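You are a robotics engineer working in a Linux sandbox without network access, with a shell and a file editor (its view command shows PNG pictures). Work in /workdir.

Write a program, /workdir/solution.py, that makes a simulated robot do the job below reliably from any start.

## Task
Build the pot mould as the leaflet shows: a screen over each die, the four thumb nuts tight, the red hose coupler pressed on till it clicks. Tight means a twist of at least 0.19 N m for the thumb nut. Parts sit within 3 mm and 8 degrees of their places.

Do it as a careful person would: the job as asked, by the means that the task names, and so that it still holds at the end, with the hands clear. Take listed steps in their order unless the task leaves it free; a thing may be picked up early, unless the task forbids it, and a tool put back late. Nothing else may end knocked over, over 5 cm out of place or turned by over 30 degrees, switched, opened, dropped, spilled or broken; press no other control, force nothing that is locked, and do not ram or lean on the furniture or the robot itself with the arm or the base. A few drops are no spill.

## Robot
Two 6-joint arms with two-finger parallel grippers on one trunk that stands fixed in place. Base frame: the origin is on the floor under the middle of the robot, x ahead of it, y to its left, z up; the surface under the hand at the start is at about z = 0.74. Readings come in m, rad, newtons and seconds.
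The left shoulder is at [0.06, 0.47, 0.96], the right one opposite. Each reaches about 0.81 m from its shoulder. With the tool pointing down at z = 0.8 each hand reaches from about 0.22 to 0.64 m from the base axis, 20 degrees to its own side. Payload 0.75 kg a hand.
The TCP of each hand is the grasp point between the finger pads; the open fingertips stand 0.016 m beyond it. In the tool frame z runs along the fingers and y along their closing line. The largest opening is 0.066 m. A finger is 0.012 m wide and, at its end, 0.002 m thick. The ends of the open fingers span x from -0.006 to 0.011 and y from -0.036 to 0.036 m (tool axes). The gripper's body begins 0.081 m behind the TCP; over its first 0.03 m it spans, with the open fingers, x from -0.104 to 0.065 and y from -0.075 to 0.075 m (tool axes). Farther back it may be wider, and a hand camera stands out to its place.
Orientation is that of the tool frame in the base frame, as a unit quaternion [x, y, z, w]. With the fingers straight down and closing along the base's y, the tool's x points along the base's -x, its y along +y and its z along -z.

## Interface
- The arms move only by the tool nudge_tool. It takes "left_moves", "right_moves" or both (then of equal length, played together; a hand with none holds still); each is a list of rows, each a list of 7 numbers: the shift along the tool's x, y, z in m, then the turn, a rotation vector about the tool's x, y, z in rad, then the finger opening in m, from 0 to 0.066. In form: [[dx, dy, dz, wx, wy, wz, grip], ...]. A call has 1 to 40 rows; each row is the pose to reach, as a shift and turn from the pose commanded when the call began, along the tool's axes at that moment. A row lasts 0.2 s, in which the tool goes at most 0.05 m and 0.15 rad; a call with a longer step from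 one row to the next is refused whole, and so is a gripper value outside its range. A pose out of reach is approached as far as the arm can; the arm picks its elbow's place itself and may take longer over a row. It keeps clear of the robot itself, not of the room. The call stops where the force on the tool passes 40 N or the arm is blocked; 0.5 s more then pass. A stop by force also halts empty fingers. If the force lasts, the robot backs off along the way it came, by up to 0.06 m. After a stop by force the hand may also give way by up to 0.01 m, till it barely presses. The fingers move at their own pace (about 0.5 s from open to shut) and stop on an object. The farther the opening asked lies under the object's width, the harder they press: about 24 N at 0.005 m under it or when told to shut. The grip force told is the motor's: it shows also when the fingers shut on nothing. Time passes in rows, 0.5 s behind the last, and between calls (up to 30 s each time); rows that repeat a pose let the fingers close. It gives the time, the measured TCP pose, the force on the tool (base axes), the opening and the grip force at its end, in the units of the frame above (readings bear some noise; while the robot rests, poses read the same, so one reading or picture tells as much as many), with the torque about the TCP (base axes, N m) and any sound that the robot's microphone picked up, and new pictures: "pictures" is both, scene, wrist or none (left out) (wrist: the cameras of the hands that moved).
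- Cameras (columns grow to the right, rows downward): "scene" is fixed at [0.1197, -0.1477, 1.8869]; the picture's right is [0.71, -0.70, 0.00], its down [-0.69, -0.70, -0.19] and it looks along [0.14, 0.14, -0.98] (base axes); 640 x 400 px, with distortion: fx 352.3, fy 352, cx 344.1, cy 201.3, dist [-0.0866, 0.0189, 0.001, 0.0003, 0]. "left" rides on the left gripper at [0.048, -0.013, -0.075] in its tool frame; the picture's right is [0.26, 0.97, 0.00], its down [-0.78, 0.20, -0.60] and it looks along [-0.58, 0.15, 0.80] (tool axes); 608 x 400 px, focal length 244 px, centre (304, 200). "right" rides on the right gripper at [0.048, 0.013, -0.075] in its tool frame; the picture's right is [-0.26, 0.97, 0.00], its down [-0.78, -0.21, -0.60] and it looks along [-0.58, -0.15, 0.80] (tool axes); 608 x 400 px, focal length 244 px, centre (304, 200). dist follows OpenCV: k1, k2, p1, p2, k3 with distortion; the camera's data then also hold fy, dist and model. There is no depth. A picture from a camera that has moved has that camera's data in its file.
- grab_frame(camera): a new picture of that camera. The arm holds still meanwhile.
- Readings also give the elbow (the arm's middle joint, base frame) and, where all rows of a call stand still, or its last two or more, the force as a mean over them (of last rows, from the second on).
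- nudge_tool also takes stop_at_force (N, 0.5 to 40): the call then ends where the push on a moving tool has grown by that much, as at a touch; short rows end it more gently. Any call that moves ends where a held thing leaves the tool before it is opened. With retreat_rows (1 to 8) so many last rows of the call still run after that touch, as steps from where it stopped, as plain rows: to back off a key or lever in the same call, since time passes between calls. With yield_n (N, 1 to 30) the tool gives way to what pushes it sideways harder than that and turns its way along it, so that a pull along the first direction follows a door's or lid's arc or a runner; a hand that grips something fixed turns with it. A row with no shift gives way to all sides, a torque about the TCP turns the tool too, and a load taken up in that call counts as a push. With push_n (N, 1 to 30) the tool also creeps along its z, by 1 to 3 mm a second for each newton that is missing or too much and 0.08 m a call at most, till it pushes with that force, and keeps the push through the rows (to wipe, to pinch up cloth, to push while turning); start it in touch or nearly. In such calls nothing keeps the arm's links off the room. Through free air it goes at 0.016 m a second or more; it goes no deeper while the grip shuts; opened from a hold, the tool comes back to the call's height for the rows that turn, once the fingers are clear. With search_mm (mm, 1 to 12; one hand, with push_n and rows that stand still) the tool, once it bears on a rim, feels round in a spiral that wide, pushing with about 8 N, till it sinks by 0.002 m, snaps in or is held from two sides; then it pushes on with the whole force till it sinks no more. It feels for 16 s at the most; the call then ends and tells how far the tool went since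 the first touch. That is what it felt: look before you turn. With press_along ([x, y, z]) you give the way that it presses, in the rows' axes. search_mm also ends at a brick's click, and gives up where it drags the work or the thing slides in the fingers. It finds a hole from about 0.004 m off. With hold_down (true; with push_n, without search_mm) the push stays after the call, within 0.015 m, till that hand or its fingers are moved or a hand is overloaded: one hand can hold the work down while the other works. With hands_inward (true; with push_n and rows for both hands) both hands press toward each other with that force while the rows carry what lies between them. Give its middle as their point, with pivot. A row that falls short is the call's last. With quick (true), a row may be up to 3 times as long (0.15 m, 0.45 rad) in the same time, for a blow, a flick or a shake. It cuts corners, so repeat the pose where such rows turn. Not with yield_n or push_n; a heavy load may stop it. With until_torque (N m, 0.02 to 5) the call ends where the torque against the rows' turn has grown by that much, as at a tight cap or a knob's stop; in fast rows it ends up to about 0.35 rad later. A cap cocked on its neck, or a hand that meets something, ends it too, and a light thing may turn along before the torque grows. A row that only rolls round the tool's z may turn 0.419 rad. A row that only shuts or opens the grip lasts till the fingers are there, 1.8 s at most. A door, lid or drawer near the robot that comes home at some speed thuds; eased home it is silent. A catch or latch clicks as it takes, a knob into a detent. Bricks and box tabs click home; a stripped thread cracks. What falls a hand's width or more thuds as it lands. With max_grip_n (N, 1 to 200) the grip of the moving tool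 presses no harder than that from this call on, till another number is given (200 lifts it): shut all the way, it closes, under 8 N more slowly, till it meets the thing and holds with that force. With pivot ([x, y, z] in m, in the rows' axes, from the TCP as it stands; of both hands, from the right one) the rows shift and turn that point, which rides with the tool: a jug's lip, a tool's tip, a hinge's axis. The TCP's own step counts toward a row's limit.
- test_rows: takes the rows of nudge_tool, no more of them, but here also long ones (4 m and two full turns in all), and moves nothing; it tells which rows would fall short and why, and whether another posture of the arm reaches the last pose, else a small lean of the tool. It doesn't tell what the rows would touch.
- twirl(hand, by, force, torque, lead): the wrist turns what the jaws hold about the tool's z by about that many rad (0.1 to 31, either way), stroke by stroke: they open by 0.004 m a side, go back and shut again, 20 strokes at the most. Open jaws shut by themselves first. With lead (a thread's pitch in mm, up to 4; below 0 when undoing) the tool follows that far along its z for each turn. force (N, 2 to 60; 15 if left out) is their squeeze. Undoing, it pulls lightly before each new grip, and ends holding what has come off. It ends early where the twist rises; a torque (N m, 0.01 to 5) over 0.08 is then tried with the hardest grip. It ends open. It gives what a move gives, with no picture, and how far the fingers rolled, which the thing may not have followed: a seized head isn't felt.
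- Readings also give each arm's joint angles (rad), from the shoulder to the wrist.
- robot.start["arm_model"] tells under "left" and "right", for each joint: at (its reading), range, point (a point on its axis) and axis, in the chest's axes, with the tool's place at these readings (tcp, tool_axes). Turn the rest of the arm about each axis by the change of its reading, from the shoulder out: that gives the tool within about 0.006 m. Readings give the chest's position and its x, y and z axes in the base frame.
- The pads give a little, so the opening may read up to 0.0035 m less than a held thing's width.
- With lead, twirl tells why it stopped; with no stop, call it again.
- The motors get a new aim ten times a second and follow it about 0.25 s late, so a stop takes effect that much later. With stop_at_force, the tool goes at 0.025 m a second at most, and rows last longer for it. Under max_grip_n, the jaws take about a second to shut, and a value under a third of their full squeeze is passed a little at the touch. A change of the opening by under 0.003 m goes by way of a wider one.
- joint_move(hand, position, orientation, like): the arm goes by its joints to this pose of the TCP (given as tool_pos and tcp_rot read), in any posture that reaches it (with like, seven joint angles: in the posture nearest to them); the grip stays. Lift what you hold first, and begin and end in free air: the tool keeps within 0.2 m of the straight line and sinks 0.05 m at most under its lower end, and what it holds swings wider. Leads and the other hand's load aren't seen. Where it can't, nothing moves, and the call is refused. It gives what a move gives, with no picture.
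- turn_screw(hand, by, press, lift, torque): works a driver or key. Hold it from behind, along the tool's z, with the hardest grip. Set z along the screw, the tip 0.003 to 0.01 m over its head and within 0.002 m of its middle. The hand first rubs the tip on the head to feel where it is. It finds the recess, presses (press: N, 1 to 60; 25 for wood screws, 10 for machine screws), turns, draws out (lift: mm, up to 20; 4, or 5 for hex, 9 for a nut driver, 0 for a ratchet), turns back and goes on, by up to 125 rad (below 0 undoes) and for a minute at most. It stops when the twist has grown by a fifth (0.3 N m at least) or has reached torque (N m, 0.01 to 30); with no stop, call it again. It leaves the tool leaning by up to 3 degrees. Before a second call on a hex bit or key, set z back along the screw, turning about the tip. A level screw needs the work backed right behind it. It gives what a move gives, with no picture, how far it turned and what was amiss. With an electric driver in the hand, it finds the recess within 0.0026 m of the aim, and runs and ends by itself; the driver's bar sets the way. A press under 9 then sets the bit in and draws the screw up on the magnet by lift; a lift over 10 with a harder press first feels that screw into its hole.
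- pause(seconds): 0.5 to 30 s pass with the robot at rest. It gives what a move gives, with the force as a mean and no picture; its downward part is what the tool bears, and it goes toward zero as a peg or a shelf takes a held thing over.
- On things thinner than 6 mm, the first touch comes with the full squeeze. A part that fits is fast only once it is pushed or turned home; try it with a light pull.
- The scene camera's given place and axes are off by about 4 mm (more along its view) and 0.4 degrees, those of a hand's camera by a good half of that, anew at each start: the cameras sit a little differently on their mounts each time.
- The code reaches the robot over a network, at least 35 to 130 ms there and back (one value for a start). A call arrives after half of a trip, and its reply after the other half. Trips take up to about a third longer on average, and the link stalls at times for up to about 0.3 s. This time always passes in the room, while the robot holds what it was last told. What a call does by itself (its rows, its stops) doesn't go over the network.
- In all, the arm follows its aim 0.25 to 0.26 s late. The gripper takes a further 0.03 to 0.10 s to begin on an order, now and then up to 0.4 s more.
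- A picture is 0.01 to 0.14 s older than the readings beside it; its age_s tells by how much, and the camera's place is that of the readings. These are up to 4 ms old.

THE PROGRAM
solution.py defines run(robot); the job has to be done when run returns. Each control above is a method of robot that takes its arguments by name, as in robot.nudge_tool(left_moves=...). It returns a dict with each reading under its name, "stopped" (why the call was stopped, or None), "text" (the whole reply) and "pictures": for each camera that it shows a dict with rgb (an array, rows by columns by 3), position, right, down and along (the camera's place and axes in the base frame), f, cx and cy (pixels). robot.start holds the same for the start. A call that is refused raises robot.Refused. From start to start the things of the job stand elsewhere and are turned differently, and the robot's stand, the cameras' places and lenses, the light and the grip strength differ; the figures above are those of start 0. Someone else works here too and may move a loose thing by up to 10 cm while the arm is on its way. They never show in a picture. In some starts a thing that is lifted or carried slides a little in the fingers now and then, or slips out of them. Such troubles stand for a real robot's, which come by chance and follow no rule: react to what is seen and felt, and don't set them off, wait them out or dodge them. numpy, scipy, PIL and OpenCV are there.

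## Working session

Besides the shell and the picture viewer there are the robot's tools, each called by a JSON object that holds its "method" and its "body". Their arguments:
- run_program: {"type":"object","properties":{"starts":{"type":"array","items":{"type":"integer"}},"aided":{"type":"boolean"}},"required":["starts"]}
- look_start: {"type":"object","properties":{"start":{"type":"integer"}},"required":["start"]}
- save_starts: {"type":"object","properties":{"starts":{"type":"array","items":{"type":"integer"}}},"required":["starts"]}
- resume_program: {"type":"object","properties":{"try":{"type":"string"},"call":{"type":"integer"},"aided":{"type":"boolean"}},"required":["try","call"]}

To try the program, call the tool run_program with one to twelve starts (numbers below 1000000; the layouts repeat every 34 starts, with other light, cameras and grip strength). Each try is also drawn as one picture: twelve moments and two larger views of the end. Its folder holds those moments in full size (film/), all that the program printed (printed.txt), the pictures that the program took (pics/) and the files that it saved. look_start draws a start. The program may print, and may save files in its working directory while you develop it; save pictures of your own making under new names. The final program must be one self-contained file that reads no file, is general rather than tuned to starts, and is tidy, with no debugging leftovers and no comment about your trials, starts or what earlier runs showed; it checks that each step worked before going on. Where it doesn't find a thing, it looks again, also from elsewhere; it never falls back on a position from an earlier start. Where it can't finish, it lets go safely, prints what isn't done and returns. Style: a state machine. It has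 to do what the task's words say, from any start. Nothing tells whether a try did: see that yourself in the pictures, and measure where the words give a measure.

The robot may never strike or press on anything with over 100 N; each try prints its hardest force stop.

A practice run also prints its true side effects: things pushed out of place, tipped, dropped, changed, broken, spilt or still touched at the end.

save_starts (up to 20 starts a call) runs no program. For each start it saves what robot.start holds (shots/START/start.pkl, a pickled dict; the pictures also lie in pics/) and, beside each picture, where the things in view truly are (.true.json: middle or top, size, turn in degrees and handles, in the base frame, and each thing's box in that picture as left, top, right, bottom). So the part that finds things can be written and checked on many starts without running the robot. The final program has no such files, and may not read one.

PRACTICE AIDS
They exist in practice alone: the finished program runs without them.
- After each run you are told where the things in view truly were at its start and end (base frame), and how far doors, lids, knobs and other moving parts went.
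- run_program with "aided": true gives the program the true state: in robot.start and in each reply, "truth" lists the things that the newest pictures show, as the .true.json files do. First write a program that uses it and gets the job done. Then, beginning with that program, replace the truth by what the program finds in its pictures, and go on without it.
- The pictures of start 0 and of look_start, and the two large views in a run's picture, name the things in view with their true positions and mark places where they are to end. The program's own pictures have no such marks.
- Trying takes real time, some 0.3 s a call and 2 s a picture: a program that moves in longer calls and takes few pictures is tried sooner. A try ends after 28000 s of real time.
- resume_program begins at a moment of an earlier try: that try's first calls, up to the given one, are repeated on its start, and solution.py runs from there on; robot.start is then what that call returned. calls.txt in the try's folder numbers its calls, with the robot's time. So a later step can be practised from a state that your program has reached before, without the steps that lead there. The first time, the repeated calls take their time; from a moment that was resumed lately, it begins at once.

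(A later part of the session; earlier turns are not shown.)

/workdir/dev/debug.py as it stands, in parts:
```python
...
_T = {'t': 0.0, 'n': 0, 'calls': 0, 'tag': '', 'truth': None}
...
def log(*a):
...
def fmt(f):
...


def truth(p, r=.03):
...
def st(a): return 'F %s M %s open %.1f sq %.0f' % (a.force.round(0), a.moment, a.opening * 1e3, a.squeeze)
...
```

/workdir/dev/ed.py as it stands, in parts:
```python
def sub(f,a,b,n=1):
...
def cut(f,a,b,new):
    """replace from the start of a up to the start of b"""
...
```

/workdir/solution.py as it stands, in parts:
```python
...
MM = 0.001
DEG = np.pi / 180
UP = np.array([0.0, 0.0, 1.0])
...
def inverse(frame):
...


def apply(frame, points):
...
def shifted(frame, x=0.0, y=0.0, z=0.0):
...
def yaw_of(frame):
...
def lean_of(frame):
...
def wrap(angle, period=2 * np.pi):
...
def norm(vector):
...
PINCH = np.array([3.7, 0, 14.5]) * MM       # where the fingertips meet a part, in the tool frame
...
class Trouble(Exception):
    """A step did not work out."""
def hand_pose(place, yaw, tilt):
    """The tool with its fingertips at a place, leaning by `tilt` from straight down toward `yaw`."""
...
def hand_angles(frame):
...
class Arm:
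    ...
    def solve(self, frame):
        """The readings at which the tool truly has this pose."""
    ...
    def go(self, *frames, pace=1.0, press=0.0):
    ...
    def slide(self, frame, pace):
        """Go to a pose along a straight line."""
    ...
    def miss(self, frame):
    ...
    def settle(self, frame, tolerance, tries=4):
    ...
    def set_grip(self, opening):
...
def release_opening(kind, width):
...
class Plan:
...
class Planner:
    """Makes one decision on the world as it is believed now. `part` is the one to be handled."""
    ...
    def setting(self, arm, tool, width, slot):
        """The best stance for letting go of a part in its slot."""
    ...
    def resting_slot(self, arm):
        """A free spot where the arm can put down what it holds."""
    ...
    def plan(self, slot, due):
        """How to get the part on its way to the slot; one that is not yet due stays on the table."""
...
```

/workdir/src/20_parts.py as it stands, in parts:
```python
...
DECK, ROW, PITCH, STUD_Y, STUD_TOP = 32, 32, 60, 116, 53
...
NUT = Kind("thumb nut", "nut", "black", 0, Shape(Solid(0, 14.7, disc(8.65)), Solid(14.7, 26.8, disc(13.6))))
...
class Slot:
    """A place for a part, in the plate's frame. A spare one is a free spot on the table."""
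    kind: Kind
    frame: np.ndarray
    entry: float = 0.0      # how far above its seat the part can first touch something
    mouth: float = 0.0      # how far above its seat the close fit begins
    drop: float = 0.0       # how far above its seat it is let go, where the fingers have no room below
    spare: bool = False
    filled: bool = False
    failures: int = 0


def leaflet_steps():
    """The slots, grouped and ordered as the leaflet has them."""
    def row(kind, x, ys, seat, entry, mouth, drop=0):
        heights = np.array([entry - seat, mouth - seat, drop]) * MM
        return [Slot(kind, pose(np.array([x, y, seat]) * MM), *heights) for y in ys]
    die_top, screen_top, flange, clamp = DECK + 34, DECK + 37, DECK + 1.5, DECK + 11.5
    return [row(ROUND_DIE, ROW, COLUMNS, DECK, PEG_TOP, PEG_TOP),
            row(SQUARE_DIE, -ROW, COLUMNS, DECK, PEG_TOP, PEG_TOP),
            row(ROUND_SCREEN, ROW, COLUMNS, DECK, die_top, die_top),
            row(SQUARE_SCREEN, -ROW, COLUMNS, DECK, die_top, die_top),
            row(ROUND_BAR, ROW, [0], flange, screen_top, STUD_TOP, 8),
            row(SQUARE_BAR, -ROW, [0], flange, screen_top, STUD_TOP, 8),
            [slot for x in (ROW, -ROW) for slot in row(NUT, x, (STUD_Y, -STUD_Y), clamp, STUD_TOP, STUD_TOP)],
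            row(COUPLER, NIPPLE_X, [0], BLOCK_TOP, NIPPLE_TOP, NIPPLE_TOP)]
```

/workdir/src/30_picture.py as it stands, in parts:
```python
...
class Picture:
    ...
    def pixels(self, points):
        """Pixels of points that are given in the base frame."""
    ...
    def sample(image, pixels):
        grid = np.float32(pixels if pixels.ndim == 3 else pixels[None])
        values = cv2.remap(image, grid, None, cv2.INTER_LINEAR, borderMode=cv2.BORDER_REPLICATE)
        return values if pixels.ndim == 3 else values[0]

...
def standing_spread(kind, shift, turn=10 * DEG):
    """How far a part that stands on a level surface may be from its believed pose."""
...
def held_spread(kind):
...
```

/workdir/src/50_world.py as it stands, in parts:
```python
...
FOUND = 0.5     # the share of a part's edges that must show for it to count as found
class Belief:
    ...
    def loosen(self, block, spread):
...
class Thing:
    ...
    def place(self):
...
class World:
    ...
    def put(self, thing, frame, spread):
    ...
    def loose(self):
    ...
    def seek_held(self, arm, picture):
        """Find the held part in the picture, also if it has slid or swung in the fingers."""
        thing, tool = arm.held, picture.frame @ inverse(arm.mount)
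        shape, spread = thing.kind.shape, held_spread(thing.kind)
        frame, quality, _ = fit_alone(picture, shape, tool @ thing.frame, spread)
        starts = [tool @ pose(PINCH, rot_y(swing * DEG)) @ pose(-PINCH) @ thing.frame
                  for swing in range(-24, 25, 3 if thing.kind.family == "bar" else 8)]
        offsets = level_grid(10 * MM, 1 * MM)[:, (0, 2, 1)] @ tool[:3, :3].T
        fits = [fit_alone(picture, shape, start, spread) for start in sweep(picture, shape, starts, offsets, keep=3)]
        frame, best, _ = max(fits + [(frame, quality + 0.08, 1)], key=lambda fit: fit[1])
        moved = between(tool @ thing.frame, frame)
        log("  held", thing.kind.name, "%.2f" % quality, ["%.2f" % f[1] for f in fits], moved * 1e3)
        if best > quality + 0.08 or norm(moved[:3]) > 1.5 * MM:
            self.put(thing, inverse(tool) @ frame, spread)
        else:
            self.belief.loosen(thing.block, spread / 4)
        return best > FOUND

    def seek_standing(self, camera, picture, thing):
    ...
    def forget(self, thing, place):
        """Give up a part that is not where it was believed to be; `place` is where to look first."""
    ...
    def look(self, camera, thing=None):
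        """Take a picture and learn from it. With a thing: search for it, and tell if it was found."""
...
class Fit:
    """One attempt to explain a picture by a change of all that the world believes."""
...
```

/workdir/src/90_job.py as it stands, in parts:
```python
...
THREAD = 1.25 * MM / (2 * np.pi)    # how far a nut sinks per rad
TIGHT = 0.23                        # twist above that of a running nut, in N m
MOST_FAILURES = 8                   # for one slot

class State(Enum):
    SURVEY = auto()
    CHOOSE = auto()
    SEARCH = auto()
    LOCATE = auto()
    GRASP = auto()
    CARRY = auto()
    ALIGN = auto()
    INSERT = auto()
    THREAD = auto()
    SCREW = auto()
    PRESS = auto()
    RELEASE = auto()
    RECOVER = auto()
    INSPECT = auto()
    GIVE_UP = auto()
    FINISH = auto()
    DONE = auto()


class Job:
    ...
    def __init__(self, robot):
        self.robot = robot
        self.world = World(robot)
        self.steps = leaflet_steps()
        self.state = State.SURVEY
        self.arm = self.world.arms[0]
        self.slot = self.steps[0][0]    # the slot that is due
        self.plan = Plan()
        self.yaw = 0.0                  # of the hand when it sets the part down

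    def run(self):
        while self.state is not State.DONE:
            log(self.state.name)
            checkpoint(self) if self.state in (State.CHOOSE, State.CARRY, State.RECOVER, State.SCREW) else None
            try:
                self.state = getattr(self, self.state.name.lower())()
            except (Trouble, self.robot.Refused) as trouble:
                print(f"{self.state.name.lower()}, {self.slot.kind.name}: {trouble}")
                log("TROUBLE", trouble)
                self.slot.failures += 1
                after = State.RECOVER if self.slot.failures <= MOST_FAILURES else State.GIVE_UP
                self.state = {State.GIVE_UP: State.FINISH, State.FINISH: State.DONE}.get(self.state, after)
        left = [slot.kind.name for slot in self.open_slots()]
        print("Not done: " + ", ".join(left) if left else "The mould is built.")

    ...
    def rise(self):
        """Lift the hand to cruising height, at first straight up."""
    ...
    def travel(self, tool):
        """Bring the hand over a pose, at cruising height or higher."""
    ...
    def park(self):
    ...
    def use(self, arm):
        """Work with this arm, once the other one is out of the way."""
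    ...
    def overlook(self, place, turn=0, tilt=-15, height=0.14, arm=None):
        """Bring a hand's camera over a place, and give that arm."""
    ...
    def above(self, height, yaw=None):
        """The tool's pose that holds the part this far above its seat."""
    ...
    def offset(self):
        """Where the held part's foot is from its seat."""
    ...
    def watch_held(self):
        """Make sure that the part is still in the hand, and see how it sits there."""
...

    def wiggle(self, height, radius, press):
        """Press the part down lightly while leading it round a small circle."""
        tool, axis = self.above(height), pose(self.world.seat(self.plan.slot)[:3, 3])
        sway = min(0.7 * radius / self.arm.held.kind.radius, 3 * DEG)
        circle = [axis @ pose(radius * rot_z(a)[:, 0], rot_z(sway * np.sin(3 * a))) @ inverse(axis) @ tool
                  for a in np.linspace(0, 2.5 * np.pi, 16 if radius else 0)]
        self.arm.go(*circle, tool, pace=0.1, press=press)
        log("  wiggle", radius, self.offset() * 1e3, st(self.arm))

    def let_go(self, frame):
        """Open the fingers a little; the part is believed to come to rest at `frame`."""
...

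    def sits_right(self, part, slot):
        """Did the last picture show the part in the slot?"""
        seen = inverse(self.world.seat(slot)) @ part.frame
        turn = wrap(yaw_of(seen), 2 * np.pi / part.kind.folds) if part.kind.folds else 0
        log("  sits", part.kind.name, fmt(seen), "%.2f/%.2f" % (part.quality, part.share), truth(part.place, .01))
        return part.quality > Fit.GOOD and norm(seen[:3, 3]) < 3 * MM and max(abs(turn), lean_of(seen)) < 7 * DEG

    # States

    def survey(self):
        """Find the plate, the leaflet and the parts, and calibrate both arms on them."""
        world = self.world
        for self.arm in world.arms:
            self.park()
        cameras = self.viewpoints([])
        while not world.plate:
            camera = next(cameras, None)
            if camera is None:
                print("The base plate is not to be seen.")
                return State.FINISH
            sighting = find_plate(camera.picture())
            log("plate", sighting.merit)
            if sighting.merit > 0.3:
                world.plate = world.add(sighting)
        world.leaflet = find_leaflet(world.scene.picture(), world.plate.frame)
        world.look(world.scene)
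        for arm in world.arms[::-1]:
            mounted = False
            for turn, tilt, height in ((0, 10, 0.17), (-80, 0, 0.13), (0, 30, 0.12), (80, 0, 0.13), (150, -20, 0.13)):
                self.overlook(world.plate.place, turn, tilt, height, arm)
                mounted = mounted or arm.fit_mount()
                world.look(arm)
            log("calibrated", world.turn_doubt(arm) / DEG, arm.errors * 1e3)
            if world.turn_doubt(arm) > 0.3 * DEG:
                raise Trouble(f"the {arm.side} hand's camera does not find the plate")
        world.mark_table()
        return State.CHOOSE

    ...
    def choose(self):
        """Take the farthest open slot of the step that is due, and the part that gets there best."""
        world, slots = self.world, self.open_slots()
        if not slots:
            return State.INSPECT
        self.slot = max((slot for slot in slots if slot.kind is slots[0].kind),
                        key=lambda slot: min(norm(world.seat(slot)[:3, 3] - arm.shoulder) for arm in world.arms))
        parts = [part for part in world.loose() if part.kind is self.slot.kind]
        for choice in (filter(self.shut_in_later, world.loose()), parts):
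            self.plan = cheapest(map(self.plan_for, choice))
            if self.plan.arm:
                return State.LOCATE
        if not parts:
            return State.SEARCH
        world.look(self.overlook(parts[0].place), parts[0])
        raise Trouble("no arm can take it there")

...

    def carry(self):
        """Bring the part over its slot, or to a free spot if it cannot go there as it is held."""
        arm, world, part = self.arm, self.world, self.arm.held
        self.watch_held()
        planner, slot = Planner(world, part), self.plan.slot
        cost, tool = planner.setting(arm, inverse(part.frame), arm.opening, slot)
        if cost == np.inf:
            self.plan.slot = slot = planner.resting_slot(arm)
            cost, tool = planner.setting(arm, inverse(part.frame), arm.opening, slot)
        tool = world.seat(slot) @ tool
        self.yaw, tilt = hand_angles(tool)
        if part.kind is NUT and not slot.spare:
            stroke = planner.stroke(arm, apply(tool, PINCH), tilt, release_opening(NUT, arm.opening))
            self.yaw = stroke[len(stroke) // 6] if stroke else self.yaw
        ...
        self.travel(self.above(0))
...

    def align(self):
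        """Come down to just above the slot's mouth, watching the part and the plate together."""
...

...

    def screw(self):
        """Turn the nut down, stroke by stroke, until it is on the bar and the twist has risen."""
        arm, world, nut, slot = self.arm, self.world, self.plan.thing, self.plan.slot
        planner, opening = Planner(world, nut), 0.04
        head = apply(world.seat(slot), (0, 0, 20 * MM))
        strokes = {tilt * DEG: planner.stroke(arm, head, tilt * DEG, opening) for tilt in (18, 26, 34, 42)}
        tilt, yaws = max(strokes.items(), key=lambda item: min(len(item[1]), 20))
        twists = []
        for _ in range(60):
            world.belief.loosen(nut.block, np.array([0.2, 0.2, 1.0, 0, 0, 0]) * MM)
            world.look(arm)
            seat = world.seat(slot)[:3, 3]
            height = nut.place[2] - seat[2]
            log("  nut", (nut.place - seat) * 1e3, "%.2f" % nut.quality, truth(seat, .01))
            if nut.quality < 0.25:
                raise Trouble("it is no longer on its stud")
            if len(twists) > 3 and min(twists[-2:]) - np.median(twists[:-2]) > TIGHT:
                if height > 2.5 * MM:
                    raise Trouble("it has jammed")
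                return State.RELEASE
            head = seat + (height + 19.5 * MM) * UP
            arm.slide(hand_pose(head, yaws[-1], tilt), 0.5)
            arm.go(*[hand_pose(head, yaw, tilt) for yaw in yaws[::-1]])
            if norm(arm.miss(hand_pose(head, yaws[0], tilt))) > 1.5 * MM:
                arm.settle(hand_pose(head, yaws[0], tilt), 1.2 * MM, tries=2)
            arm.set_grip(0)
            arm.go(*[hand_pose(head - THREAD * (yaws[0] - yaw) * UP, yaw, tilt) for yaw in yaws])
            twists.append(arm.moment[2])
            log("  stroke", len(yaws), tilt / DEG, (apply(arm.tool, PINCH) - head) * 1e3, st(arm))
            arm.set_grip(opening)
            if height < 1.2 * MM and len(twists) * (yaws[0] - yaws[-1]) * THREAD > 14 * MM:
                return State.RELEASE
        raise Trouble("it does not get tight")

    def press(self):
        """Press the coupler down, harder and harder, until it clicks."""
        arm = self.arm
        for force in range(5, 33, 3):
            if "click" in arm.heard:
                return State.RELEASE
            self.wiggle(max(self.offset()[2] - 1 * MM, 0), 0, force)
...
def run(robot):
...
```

```bash
cd /workdir && cat src/60_plan.py dev/debug.py dev/exp8.py dev/ed.py dev/lg.sh dev/build.sh
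```

```text
# ---------------------------------------------------------------------------------------------
# Planning: which arm takes which part, how, and by which way
# ---------------------------------------------------------------------------------------------

CRUISE = TABLE + 0.095      # clear of everything on the table and on the mould
RELAY_COST = 2.5

# Joint angles that a planned pose keeps within, and the stretch before them over which it grows costly.
EASY_LOW = np.array([-2.0, -1.5, 0.42, -2.5, 0.28, -2.85])
EASY_HIGH = np.array([2.0, 1.21, 2.8, 2.5, 2.1, 2.85])
EASY_STRETCH = np.array([0.3, 0.14, 0.45, 1.2, 0.35, 1.2])


def lattice(xs, ys, zs):
    return np.array(list(product(xs, ys, zs))) * MM


FINGER_POINTS = np.vstack([lattice(np.linspace(low, high, 3), ys, [z]) for z, low, high, ys in (
    (15.6, -1, 8.6, (0, 2.3)), (9, -3.3, 10, (0.6, 5.1)), (2, -5.8, 11.4, (1.3, 8.1)), (-10, -10, 13.9, (2.5, 13.1)),
    (-23, -14.5, 16.5, (3.7, 18.5)), (-40, -21, 22, (5, 26)), (-59, -28, 25, (7, 34)))])
BODY_POINTS = np.vstack([lattice((-28, 28), range(-75, 76, 15), (-81, -115)),
                         lattice((38, 47, 57, 66), (-26, -17, -9, 0), (-66, -75, -83, -92)),
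                         lattice((-105, -82, -60), range(-26, 27, 13), (-100, -145))])


def hand_points(arm, opening):
    """Points on the hand's surface in the tool frame."""
    return np.vstack(both_fingers(FINGER_POINTS, opening) + [BODY_POINTS * (1, arm.sign, 1)])


@dataclass(frozen=True, eq=False)
class Grip:
    tool: np.ndarray        # the tool's pose in the part's frame
    width: float
    cost: float

    @property
    def opening(self):
        return min(self.width + 16 * MM, WIDE)


def release_opening(kind, width):
    return width + (3.5 if kind.family == "bar" else 10) * MM


def grips(place, width, tilts, cost=0.0, yaw=0):
    return [Grip(hand_pose(np.array(place) * MM, yaw * DEG, tilt * DEG), width * MM, cost + ((tilt - 15) / 35) ** 2)
            for tilt in tilts]


def bar_grips(web):
    """Across the bar, near enough to its middle for it to stay level, or on a web between two windows."""
    across = [grip for back in (0, 15, 28, 38)
              for grip in grips((0, -back, 5), 56.7, (0, 15, 25, 33, 40, 44, 48), (back / 28) ** 3, 90)]
    return across + [grip for y in (PITCH / 2, -PITCH / 2) for grip in grips((0, y, 5.5), web, (15, 30, 38, 45), 1)]


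def cone_grips(height, width, square):
    """Above the centre of mass; far away, leaning near the top; a square part also askew."""
    high, steep = (0, 0, height + 5), (38, 43, 47, 51, 54)
    found = grips((0, 0, height), width, (0, 15, 25, 33, 40)) + grips(high, width - 1.5, steep, 0.7)
    for yaw in (-28, -14, 14, 28, 45) if square else ():
        found += grips(high, width - 1.5 + abs(yaw) / 4.5, steep, 2 + abs(yaw) / 10, yaw)
    return found


GRIPS = {ROUND_DIE: cone_grips(22, 31.1, False),
         SQUARE_DIE: cone_grips(22, 27.9, True),
         ROUND_SCREEN: cone_grips(25, 35.5, False),
         SQUARE_SCREEN: cone_grips(25, 32, True),
         ROUND_BAR: bar_grips(14.1),
         SQUARE_BAR: bar_grips(18.6),
         NUT: grips((0, 0, 19.5), 27.2, (22, 30, 38)) + grips((0, 0, 22.5), 27.2, (43, 47, 51), 0.5),
         COUPLER: grips((0, 0, 20), 20.4, (15, 25, 33, 40)) + grips((0, 0, 37), 11.2, (33, 40, 44, 48, 52), 1)}


def alike(kind):
    """The turns about its axis that leave a part the same."""
    count = kind.folds or 24
    return [pose(rot=rot_z(2 * np.pi * k / count)) for k in range(count)]


@dataclass
class Plan:
    cost: float = np.inf
    arm: Arm = None
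    thing: Thing = None
    grip: Grip = None
    slot: Slot = None


def cheapest(plans):
    return min(plans, key=lambda plan: plan.cost, default=Plan())


class Planner:
    """Makes one decision on the world as it is believed now. `part` is the one to be handled."""

    def __init__(self, world, part=None, as_filled=()):
        self.world, self.part = world, part
        things = world.standing() + [Thing(slot.kind, world.seat(slot), None) for slot in as_filled]
        self.obstacles = [(thing, inverse(thing.frame)) for thing in things if thing is not part]
        self.known = {}

    # Poses

    def gap_to_things(self, points):
        points = points[points[:, 2] < CRUISE]
        gap = 0.05
        for thing, back in self.obstacles:
            near = points[np.hypot(*(points - thing.place).T[:2]) < thing.kind.radius + 0.03]
            if len(near):
                gap = min(gap, thing.kind.shape.gaps(apply(back, near)).min())
        return gap

    def gap_to_leaflet(self, points):
        leaflet = self.world.leaflet
        return np.inf if leaflet is None else LEAFLET_ROOM.gaps(apply(inverse(leaflet), points)).min()

    def crowding(self, arm, tool, opening):
        """The cost of the hand's nearness to things, to the leaflet and, fingertips aside, to the table."""
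        local = hand_points(arm, opening)
        points = apply(tool, local)
        gap = min(self.gap_to_things(points), self.gap_to_leaflet(points), points[local[:, 2] < -0.02, 2].min() - TABLE)
        return np.inf if gap < 0 else 3 * max(1 - gap / (12 * MM), 0) ** 3

    @staticmethod
    def strain(arm, tool):
        """The cost of a pose's nearness to the ends of the arm's range."""
        joints = arm.solve(tool)
        room = np.minimum(joints - EASY_LOW, EASY_HIGH - joints) / EASY_STRETCH
        if room.min() < 0:
            return np.inf
        return 3 * (np.clip(1 - room, 0, 1) ** 2).sum() + 0.03 * (joints[3] ** 2 + joints[5] ** 2)

    def cost(self, arm, tool, opening):
        return self.strain(arm, tool) + self.crowding(arm, tool, opening)

    def stance(self, arm, frame, kind, tool, opening):
        """The best of the like ways to hold a part at `frame`: its cost and the tool in the part's frame."""
        tools = [turn @ tool for turn in alike(kind)]
        best = (np.inf, tool)
        for strain, index in sorted((self.strain(arm, frame @ tool), index) for index, tool in enumerate(tools)):
            if strain >= best[0]:
                break
            cost = strain + self.crowding(arm, frame @ tools[index], opening)
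            if cost < best[0]:
                best = (cost, tools[index])
        return best

    # Ways

    @staticmethod
    def moving_points(arm):
        """Points of the hand and of what it holds, in the tool frame."""
        held = [apply(arm.held.frame, arm.held.kind.shape.corners)] if arm.held else []
        return np.vstack([hand_points(arm, arm.opening)] + held)

    def eased(self, arm, tool):
        """A pose in free air, drawn in or raised until the arm takes it easily and clear of the leaflet."""
        local = self.moving_points(arm)
        for _ in range(60):
            joints = arm.solve(tool)
            if joints[2] < 0.6:
                tool = pose(-4 * MM * rot_z(joints[0])[:, 0]) @ tool
            elif self.gap_to_leaflet(apply(tool, local)) < 5 * MM:
                tool = shifted(tool, x=-5 * MM)
            elif joints[4] < 0.28 or abs(joints[3]) > 2.5:
                tool = shifted(tool, z=8 * MM)
            else:
                break
        return tool

    def aloft(self, arm, tool):
        """The pose raised until the hand and what it holds are at cruising height."""
        lowest = apply(tool, self.moving_points(arm))[:, 2].min()
        return self.eased(arm, shifted(tool, z=max(CRUISE - lowest, 0)))

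    def route(self, arm, goal):
        """Poses that swing the hand to the goal, changing its heading, reach, height, yaw and tilt evenly."""
        def polar(tool):
            wrist = apply(tool, -HAND * UP)
            (yaw, tilt), heading = hand_angles(tool), arm.heading(wrist)
            return np.array([heading, norm((wrist - arm.shoulder)[:2]), apply(tool, PINCH)[2], wrap(yaw - heading), tilt])
        start, end = polar(arm.tool), polar(goal)
        count = int((abs(end - start) / (0.15, 0.08, 0.08, 0.26, 0.13)).max()) + 2
        tools = []
        for heading, reach, height, turn, tilt in np.linspace(start, end, count)[1:-1]:
            tool = hand_pose((0, 0, height), heading + turn, tilt)
            shift = arm.shoulder + rot_z(heading)[:, 0] * reach - apply(tool, -HAND * UP)
            tools.append(self.eased(arm, shifted(tool, *shift[:2])))
        return tools + [goal]

    def stroke(self, arm, place, tilt, opening):
        """The longest run of falling yaws over which the hand can turn about a place at this tilt."""
        yaws = arm.heading(place) + np.arange(112, -113, -8) * DEG
        runs = groupby(yaws, lambda yaw: self.cost(arm, hand_pose(place, yaw, tilt), opening) < 2.2)
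        return max((list(run) for easy, run in runs if easy), key=len, default=[])

    # Plans

    def setting(self, arm, tool, width, slot):
        """The best stance for letting go of a part in its slot."""
        frame = shifted(self.world.seat(slot), z=slot.drop)
        return self.stance(arm, frame, slot.kind, tool, release_opening(slot.kind, width))

    def setting_cost(self, arm, grip, slot):
        if (arm, grip, slot) not in self.known:
            self.known[arm, grip, slot] = self.setting(arm, grip.tool, grip.width, slot)[0]
        return self.known[arm, grip, slot]

    def takings(self, frame, kind, arms):
        """All ways to take up a part that stands at `frame`, as plans without a slot."""
        plans = []
        for arm, grip in product(arms, GRIPS[kind]):
            if norm((frame[:3, 3] - arm.shoulder)[:2]) < 0.85:
                cost, tool = self.stance(arm, frame, kind, grip.tool, grip.opening)
                if cost < np.inf:
                    plans.append(Plan(cost + grip.cost + 0.4 * arm.parked, arm, self.part, replace(grip, tool=tool)))
        return sorted(plans, key=lambda plan: plan.cost)

    def direct(self, takings, slot):
        best = Plan()
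        for plan in takings:
            if plan.cost < best.cost:
                cost = plan.cost + self.setting_cost(plan.arm, plan.grip, slot)
                best = cheapest([best, replace(plan, cost=cost, slot=slot)])
        return best

    def spare_slots(self, kind, arms, near, most):
        """Free spots on the table, those first that suit these arms and lie near a place."""
        def awkwardness(spot):
            return max(abs(norm((spot - arm.shoulder)[:2]) - 0.45) for arm in arms) + 0.2 * norm(spot - near)
        foot = kind.shape.solids[0].samples[::4, :3]
        slots, taken = [], set()
        for spot in sorted(self.world.table, key=awkwardness):
            if len(taken) < most and all(norm(spot - other) > 0.03 for other in taken):
                for yaw in {0: [0], 2: range(0, 180, 20), 4: [0, 45]}[kind.folds]:
                    frame = pose(spot, rot_z(yaw * DEG))
                    points = apply(frame, foot)
                    room = min(self.gap_to_things(points), self.gap_to_leaflet(points))
                    if room > 14 * MM and self.world.bears(apply(frame, 0.5 * foot[::6])):
                        slots.append(Slot(kind, inverse(self.world.plate.frame) @ frame, spare=True))
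                        taken.add(tuple(spot))
        return slots

    def resting_slot(self, arm):
        """A free spot where the arm can put down what it holds."""
        slots = self.spare_slots(self.part.kind, [arm], arm.tool[:3, 3], 12)
        costs = [self.setting(arm, inverse(self.part.frame), arm.opening, slot)[0] for slot in slots]
        if min(costs, default=np.inf) == np.inf:
            raise Trouble("there is no place to put it down")
        return slots[np.argmin(costs)]

    def relay(self, takings, slot, best):
        """A plan that puts the part where it can be taken anew for the slot, if one beats the best."""
        for first, second in product(self.world.arms, repeat=2):
            own = [plan for plan in takings if plan.arm is first]
            if not own or own[0].cost + RELAY_COST >= best.cost:
                continue
            least = RELAY_COST + min(grip.cost + self.setting_cost(second, grip, slot) for grip in GRIPS[slot.kind])
            if own[0].cost + least >= best.cost:
                continue
            for spare in self.spare_slots(slot.kind, (first, second), self.part.place, 8):
                leg = self.direct(own, spare)
                if leg.cost + least < best.cost:
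                    rest = self.direct(self.takings(self.world.seat(spare), slot.kind, [second]), slot)
                    best = cheapest([best, replace(leg, cost=leg.cost + RELAY_COST + rest.cost)])
        return best

    @cached_property
    def own_takings(self):
        return self.takings(self.part.frame, self.part.kind, self.world.arms)

    def plan(self, slot, due):
        """How to get the part on its way to the slot; one that is not yet due stays on the table."""
        return self.relay(self.own_takings, slot, self.direct(self.own_takings, slot) if due else Plan())


# ---- development only
import time as _time, pickle as _pickle
np.set_printoptions(linewidth=220, suppress=True, precision=2)
_T = {'t': 0.0, 'n': 0, 'calls': 0, 'tag': '', 'truth': None}
_KNOWN = {'stopped','text','time_s','chest position','chest axes','truth','pictures'}
_LOG = open('log.txt', 'w')
def log(*a):
    print('[%d %.0fs]' % (_T['calls'], _T['t']), *a, file=_LOG, flush=True)
_TR = open('trace.txt', 'w')
def trace(arm, merit=0):
    if arm is None:
        _T['merit'] = merit; return
    print('A', arm.side, *arm.aim.round(5), file=_TR)
def note(arm, reply):
    print('R', arm.side, *arm.joints.round(5), *arm.force, *arm.moment, arm.opening, arm.squeeze, _T['calls'], file=_TR, flush=True)
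    _T['t'] = reply['time_s']
    extra = {k: v for k, v in reply.items() if k not in _KNOWN and not k.startswith(('left_', 'right_')) and 'allow a turn' not in k}
    if extra or reply['stopped']: log('  NOTE', arm.side, reply['stopped'], extra)
def record(world, camera, picture):
    merit = _T.get('merit', 0)
    _T['n'] += 1
    sc = 2
    im = cv2.resize(picture.rgb[:, :, ::-1], None, fx=sc, fy=sc, interpolation=cv2.INTER_CUBIC)
    view = world.in_view(camera, picture)
    for thing, c in world.contours(camera, picture).items():
        u = ((picture.project(apply(view[thing], c.points)) + .5) * sc - .5).round().astype(int)
        col = (0, 0, 255) if thing.quality > .4 else (255, 0, 255)
        for x, y in u: im[y:y + 2, x:x + 1] = col
        cv2.putText(im, '%d' % (thing.quality * 100), tuple(int(a) for a in u.max(0)), 0, .5, (0, 255, 255), 1)
    cs, _ = cv2.findContours(picture.blind, cv2.RETR_LIST, cv2.CHAIN_APPROX_SIMPLE)
    cv2.drawContours(im, [c * sc for c in cs], -1, (0, 120, 0), 1)
    name = 'v%04d_%s' % (_T['calls'], getattr(camera, 'side', 'scene')[0])
    cv2.imwrite(name + '.jpg', im, [cv2.IMWRITE_JPEG_QUALITY, 88])
    sh = camera.errors[-6:]
    _pickle.dump((picture.frame, getattr(camera, 'mount', None), getattr(camera, 'opening', None), [(t.kind.name, t.frame, t is camera.held) for t in world.things]), open(name + '.pkl', 'wb'))
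    bad = ['%s%d:%.2f/%.2f' % (t.kind.family, world.things.index(t), t.quality, t.share) for t in world.things if t.share > .3 and t.quality < .4]
    log('  look', name, 'merit %.2f' % merit, 'shake %.1fmm %.2fdeg' % (norm(sh[:3]) * 1e3, norm(sh[3:]) / DEG), *bad)
class _Counted:
    def __init__(s, r): s.r = r
    def __getattr__(s, k):
        v = getattr(s.r, k)
        if not callable(v) or k == 'Refused': return v
        def f(**kw):
            _T['calls'] += 1
            o = v(**kw)
            _T['t'] = o.get('time_s', _T['t'])
            if o.get('truth'): _T['truth'] = o['truth']
            return o
        return f
def fmt(f):
    return '(%.1f %.1f %.1f y%.1f l%.1f)' % (*(f[:3, 3] * 1e3), yaw_of(f) / DEG, lean_of(f) / DEG)


def truth(p, r=.03):
    T = _T['truth'] or []
    if isinstance(T, dict): T = T['things']
    return [(t['name'], t['centre'], t['yaw'], t['tilt'], t['foot_top_z']) for t in T if norm((np.array(t['centre']) - p)[:2]) < r] or ''
def st(a): return 'F %s M %s open %.1f sq %.0f' % (a.force.round(0), a.moment, a.opening * 1e3, a.squeeze)
class _P(_pickle.Pickler):
    def persistent_id(s, o):
        if isinstance(o, _Counted): return 'robot'
        if isinstance(o, Kind): return o.name
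        if isinstance(o, type) and globals().get(o.__name__) is o: return 'class ' + o.__name__
def checkpoint(job):
    with open('job%04d.pkl' % _T['calls'], 'wb') as f: _P(f).dump(job)
def restore(robot, path):
    class U(_pickle.Unpickler):
        def persistent_load(s, k):
            return robot if k == 'robot' else globals()[k[6:]] if k.startswith('class ') else next(x for x in KINDS + (BASE,) if x.name == k)
    _T['calls'] = int(path[-8:-4])
    return U(open(path, 'rb')).load()




def run(robot):
    robot=_Counted(robot);j=Job(robot);S=j.steps
    j.steps=[S[0][1:2],S[1][1:2],S[2][1:2],S[3][1:2],S[4],S[5],S[6][:1],S[7]]
    j.run()
def sub(f,a,b,n=1):
    f='/workdir/'+f;s=open(f).read();assert a in s,(f,a);open(f,'w').write(s.replace(a,b) if n==0 else s.replace(a,b,n))
def cut(f,a,b,new):
    """replace from the start of a up to the start of b"""
    f='/workdir/'+f;s=open(f).read();i=s.index(a);j=s.index(b,i) if b else len(s);open(f,'w').write(s[:i]+new+s[j:])
#!/bin/bash
# lg.sh start from-pattern : log of the newest run of that start
d=$(ls -d /workdir/runs/*_start$1 | tail -1)
sed -n "/$2/,\$p" $d/log.txt | tr -s ' ' | sed 's/^\[\([0-9]*\)[^]]*\] /\1 /'
#!/bin/bash
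# build.sh [experiment.py]: development build
cd /workdir
cat src/00_head.py dev/debug.py src/[1-9]*.py "$@" > solution.py
(cd tmp; python3 -c "exec(open('../solution.py').read())")
```

```bash
cd /workdir; ls runs | tail -8; df -h . | tail -1; du -sh runs
```

```text
016_start34
016_start68
017_start0
017_start34
017_start68
018_start0
018_start10
018_start3
/dev/vda        252G  2.1G   80G   3% /
541M	runs
```

```bash
cd /workdir && ls . dev; find . -name 'NOTES*' | head; ls runs/018_start0 | head -20; ls runs/018_start0/film
```

```text
.:
dev
pics
runs
shots
solution.py
src
src_old1
start0
tmp

dev:
a1.py
a10.py
a11.py
a12.py
a13.py
a2.py
a3.py
a4.py
a5.py
a6.py
a7.py
a8.py
a9.py
build.sh
debug.py
ed.py
exp2.py
exp3.py
exp4.py
exp5.py
exp6.py
exp7.py
exp8.py
exp_base.py
exp_head.py
fit0.py
fit1.py
fit2.py
kin.py
layouts.py
lg.sh
mont.py
ortho.py
show.py
t_col.py
t_det.py
t_leaf.py
t_p2.py
t_p3.py
t_p4.py
t_plan.py
calls.txt
film
film.png
job0041.pkl
job0057.pkl
job0076.pkl
job0091.pkl
job0111.pkl
job0126.pkl
job0149.pkl
job0163.pkl
job0186.pkl
job0204.pkl
job0228.pkl
job0245.pkl
job0264.pkl
job0273.pkl
job0274.pkl
job0287.pkl
job0309.pkl
00_0s.png
01_29s.png
02_87s.png
03_126s.png
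04_177s.png
05_281s.png
06_387s.png
07_619s.png
08_734s.png
09_871s.png
10_1073s.png
11_1199s.png
```

View /workdir/runs/018_start0/film.png

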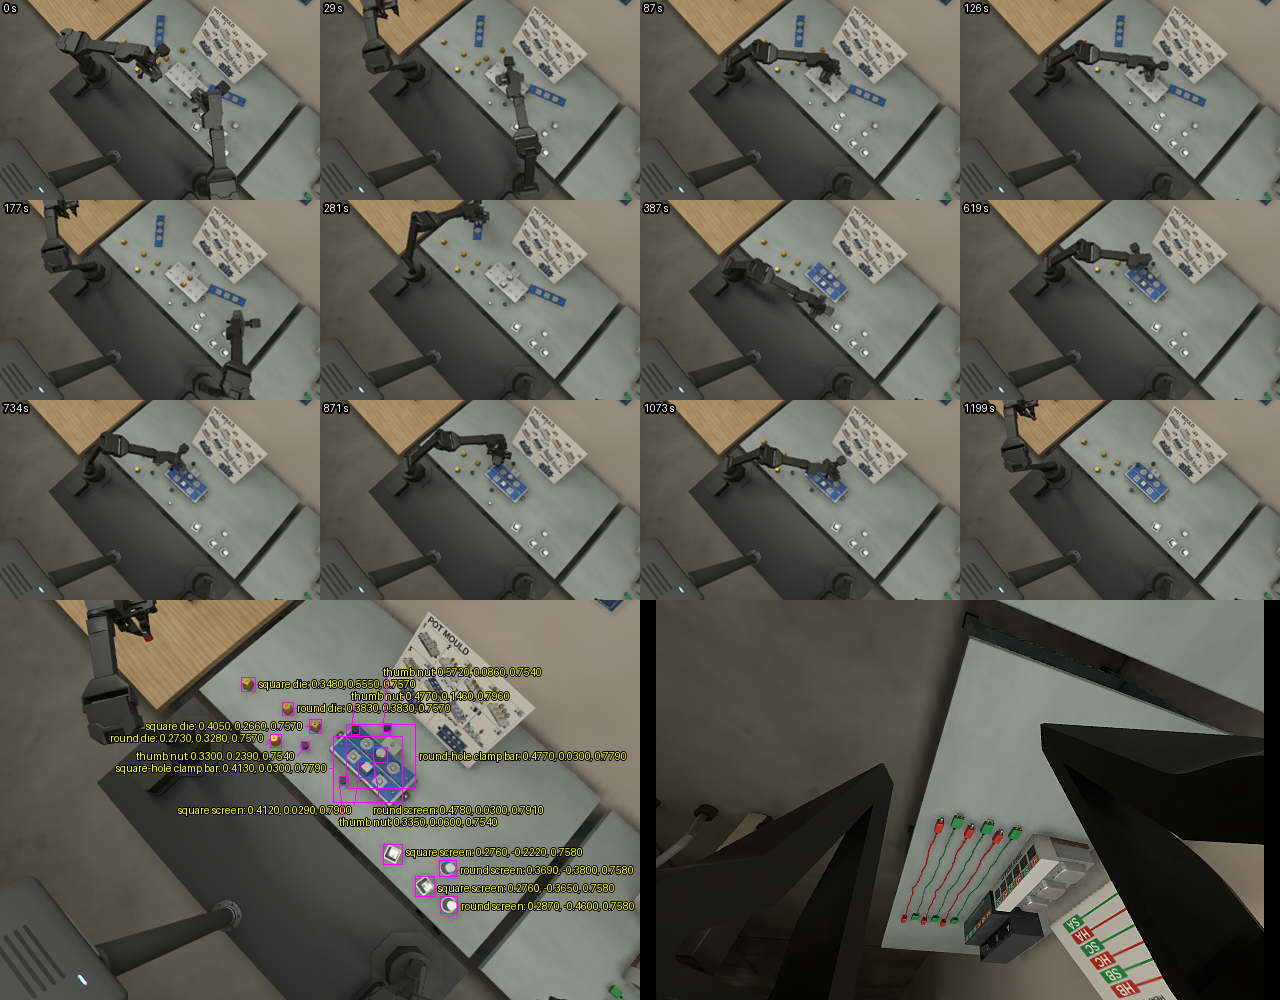

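```bash
cd /workdir && cp -r src src_old2 && cat > tmp/e1.py <<'EOF'
from ed import *
sub('src/20_parts.py',"DECK + 1.5, DECK + 11.5","DECK + 2.2, DECK + 11.8")
sub('src/30_picture.py','''        grid = np.float32(pixels if pixels.ndim == 3 else pixels[None])
''','''        if not pixels.size:
            return np.zeros(pixels.shape[:-1] + image.shape[2:], image.dtype)
        grid = np.float32(pixels if pixels.ndim == 3 else pixels[None])
''')
sub('src/50_world.py',"        return best > FOUND\n","        return best > Fit.GOOD\n")
J='src/90_job.py'
sub(J,"TIGHT = 0.23                        # twist above that of a running nut, in N m","TIGHT = 0.21                        # twist above that of a running nut, in N m")
sub(J,"    RECOVER = auto()\n    INSPECT = auto()\n","    VERIFY = auto()\n    RECOVER = auto()\n")
sub(J,"except (Trouble, self.robot.Refused) as trouble:","except (Trouble, self.robot.Refused, np.linalg.LinAlgError) as trouble:")
sub(J,"            return State.INSPECT\n","            return State.FINISH\n")
sub(J,'''        parts = [part for part in world.loose() if part.kind is self.slot.kind]
''','''        for part in world.things:
            if part.slot is self.slot:
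                self.plan = Plan(0, self.arm, part, None, self.slot)
                return State.VERIFY
        parts = [part for part in world.loose() if part.kind is self.slot.kind]
''')
cut(J,"    def sits_right(self","    # States",'''    def sits_right(self, part, slot):
        """Did the last picture show the part in the slot? A nut may still be high on its stud."""
        seen = inverse(self.world.seat(slot)) @ part.frame
        turn = wrap(yaw_of(seen), 2 * np.pi / part.kind.folds) if part.kind.folds else 0
        away = norm(seen[:2 if part.kind is NUT else 3, 3])
        log("  sits", part.kind.name, fmt(seen), "%.2f/%.2f" % (part.quality, part.share), truth(part.place, .01))
        return part.quality > Fit.GOOD and away < 3 * MM and max(abs(turn), lean_of(seen)) < 7 * DEG

    def best_stroke(self):
        """The arm, tilt and yaws with which the nut is best turned."""
        planner = Planner(self.world, self.plan.thing)
        head = apply(self.world.seat(self.plan.slot), NUT_HEAD * UP)
        options = [(arm, tilt * DEG, planner.stroke(arm, head, tilt * DEG, NUT_OPENING))
                   for arm in self.world.arms for tilt in (18, 26, 34, 42)]
        return max(options, key=lambda option: min(len(option[2]), 22) + 4 * (option[0] is self.arm))

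''')
sub(J,"MOST_FAILURES = 8 ","NUT_HEAD = 19.5 * MM                # how far above its foot a nut is gripped\nNUT_OPENING = 40 * MM\nMOST_FAILURES = 8 ")
cut(J,"    def screw(self):","def run(robot):",'''    def screw(self):
        """Turn the nut down, stroke by stroke, until it is on the bar and the twist has risen."""
        world, nut, slot = self.world, self.plan.thing, self.plan.slot
        arm, tilt, yaws = self.best_stroke()
        if len(yaws) < 3:
            raise Trouble("no hand has room to turn it")
        self.use(arm)
        if norm(apply(arm.tool, PINCH) - nut.place) > 2 * NUT_HEAD:
            arm.grip = NUT_OPENING
            over = hand_pose(nut.place + 40 * MM * UP, yaws[-1], tilt)
            self.travel(over)
            arm.settle(over, 1.5 * MM)
        twists, seated = [], 0
        while seated < 3 + 2 * np.pi / (yaws[0] - yaws[-1]) and len(twists) * (yaws[0] - yaws[-1]) * THREAD < 25 * MM:
            world.belief.loosen(nut.block, np.array([0.2, 0.2, 1.0, 0, 0, 0]) * MM)
            world.look(arm)
            seat = world.seat(slot)[:3, 3]
            height = nut.place[2] - seat[2]
            log("  nut", (nut.place - seat) * 1e3, "%.2f" % nut.quality, truth(seat, .01))
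            if nut.quality < 0.25:
                raise Trouble("it is not seen on its stud")
            if len(twists) > 1 and min(twists[-2:]) - np.median(self.running_twists or [0.1]) > TIGHT:
                if height > 2.5 * MM:
                    raise Trouble("it has jammed")
                slot.fast = True
                return State.RELEASE
            head = seat + (height + NUT_HEAD) * UP
            arm.slide(hand_pose(head, yaws[-1], tilt), 0.5)
            arm.go(*[hand_pose(head, yaw, tilt) for yaw in yaws[::-1]])
            if norm(arm.miss(hand_pose(head, yaws[0], tilt))) > 1.5 * MM:
                arm.settle(hand_pose(head, yaws[0], tilt), 1.2 * MM, tries=2)
            arm.set_grip(0)
            arm.go(*[hand_pose(head - min(THREAD * (yaws[0] - yaw), max(height, 0)) * UP, yaw, tilt) for yaw in yaws])
            twists.append(arm.moment[2])
            if height > 2.5 * MM:
                self.running_twists.append(twists[-1])
            seated += height < 1.2 * MM
            log("  stroke", len(yaws), tilt / DEG, (apply(arm.tool, PINCH) - head) * 1e3, st(arm))
            arm.set_grip(NUT_OPENING)
        raise Trouble("it does not get tight")

    def press(self):
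        """Press the coupler down, harder and harder, until it clicks."""
        for force in range(5, 33, 3):
            self.wiggle(max(self.offset()[2] - 1 * MM, 0), 0, force)
            if "snap" in self.arm.heard or "click" in self.arm.heard:
                self.plan.slot.fast = True
                return State.RELEASE
        raise Trouble("it does not click")

    def release(self):
        """Let go and draw back."""
        arm, world, part, slot = self.arm, self.world, self.plan.thing, self.plan.slot
        if arm.held:
            if not slot.drop:
                arm.go(self.above(self.offset()[2]), press=arm.load)
            self.let_go(world.seat(slot))
        if slot.spare:
            world.put(part, world.seat(slot), standing_spread(part.kind, 3 * MM))
        else:
            part.slot = slot
        arm.slide(shifted(arm.tool, z=0.035), 0.3)
        for other in world.things:
            if other.slot:
                world.belief.loosen(other.block, standing_spread(other.kind, 0.2 * MM, 0.3 * DEG))
        world.look(arm)
        return State.CHOOSE if slot.spare else State.VERIFY

    def verify(self):
        """Check that the part sits right, if need be from other sides. If not, it is to be taken anew."""
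        world, part, slot = self.world, self.plan.thing, self.plan.slot
        views = [(0, 20), (50, 10), (-50, 10)]
        while not self.sits_right(part, slot):
            if not views:
                part.slot, slot.fast = None, False
                if part.quality < Fit.GOOD:
                    world.forget(part, part.place)
                raise Trouble("it does not sit right")
            world.put(part, part.frame if part.quality > Fit.GOOD else world.seat(slot), 3 * held_spread(part.kind))
            world.look(self.overlook(part.place, *views.pop(0), height=0.11))
        if part.kind is NUT and not slot.fast:
            return State.SCREW
        slot.filled = True
        return State.CHOOSE

    def recover(self):
        """Get the hand free, and go on with the part or without it."""
        arm, part = self.arm, self.arm.held
        if self.plan.thing:
            self.plan.thing.failures += 1
        if part and arm.opening < 5 * MM:
            self.world.forget(part, apply(arm.tool, PINCH))
            arm.held, arm.load = None, 0.0
        if not arm.held and arm.grip == 0:
            arm.set_grip(arm.opening + 10 * MM)
        self.rise()
        if self.world.table is None:
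            return State.SURVEY
        if not arm.held:
            return State.CHOOSE
        if part.failures % 3 == 0:
            self.plan.slot = Planner(self.world, part).resting_slot(arm)
        return State.CARRY

    def give_up(self):
        """Set down on the table what the hand holds, and open it."""
        arm = self.arm
        if arm.held and arm.opening > 5 * MM:
            self.rise()
            self.plan.slot = Planner(self.world, arm.held).resting_slot(arm)
            self.bring_over()
            self.wiggle(0, 0, 2)
            self.let_go(self.world.seat(self.plan.slot))
        elif arm.grip == 0:
            arm.set_grip(arm.opening + 10 * MM)
        return State.FINISH

    def finish(self):
        self.park()
        return State.DONE


''')
sub(J,"        self.yaw = 0.0                  # of the hand when it sets the part down\n","        self.yaw = 0.0                  # of the hand when it sets the part down\n        self.running_twists = []\n")
cut(J,"    def carry(self):","    def align(self):",'''    def carry(self):
        self.watch_held()
        self.bring_over()
        return State.ALIGN

''')
sub(J,"    def wiggle(self, height",'''    def bring_over(self):
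        """Bring the part over its slot, or over a free spot if it cannot go there as it is held."""
        arm, part = self.arm, self.arm.held
        planner, slot = Planner(self.world, part), self.plan.slot
        cost, tool = planner.setting(arm, inverse(part.frame), arm.opening, slot)
        if cost == np.inf:
            self.plan.slot = slot = planner.resting_slot(arm)
            cost, tool = planner.setting(arm, inverse(part.frame), arm.opening, slot)
        tool = self.world.seat(slot) @ tool
        self.yaw, tilt = hand_angles(tool)
        if part.kind is NUT and not slot.spare:
            stroke = planner.stroke(arm, apply(tool, PINCH), tilt, release_opening(NUT, arm.opening))
            self.yaw = stroke[len(stroke) // 6] if stroke else self.yaw
        log("  carry cost %.1f yaw %.0f tilt %.0f" % (cost, self.yaw / DEG, tilt / DEG), arm.solve(self.above(0)), st(arm))
        self.travel(self.above(0))

    def wiggle(self, height''')
sub('src/20_parts.py',"    filled: bool = False\n","    fast: bool = False      # has the nut been felt tight, the coupler been heard to click?\n    filled: bool = False\n")
sub('dev/debug.py',"def st(a):","def alltruth():\n    T = _T['truth'] or []\n    return T['things'] if isinstance(T, dict) else T\ndef st(a):")
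sub('dev/debug.py',"[(t.kind.name, t.frame, t is camera.held) for t in world.things])","[(t.kind.name, t.frame, t is camera.held) for t in world.things], alltruth())")
EOF
PYTHONPATH=dev python3 tmp/e1.py && dev/build.sh && wc -l solution.py; grep -n "pkl" dev/fit1.py dev/fit2.py | head
```

```text
2014 solution.py
dev/fit1.py:6:    for g,f in enumerate(sorted(glob.glob('runs/01[7-9]*/d.pkl'))):
```

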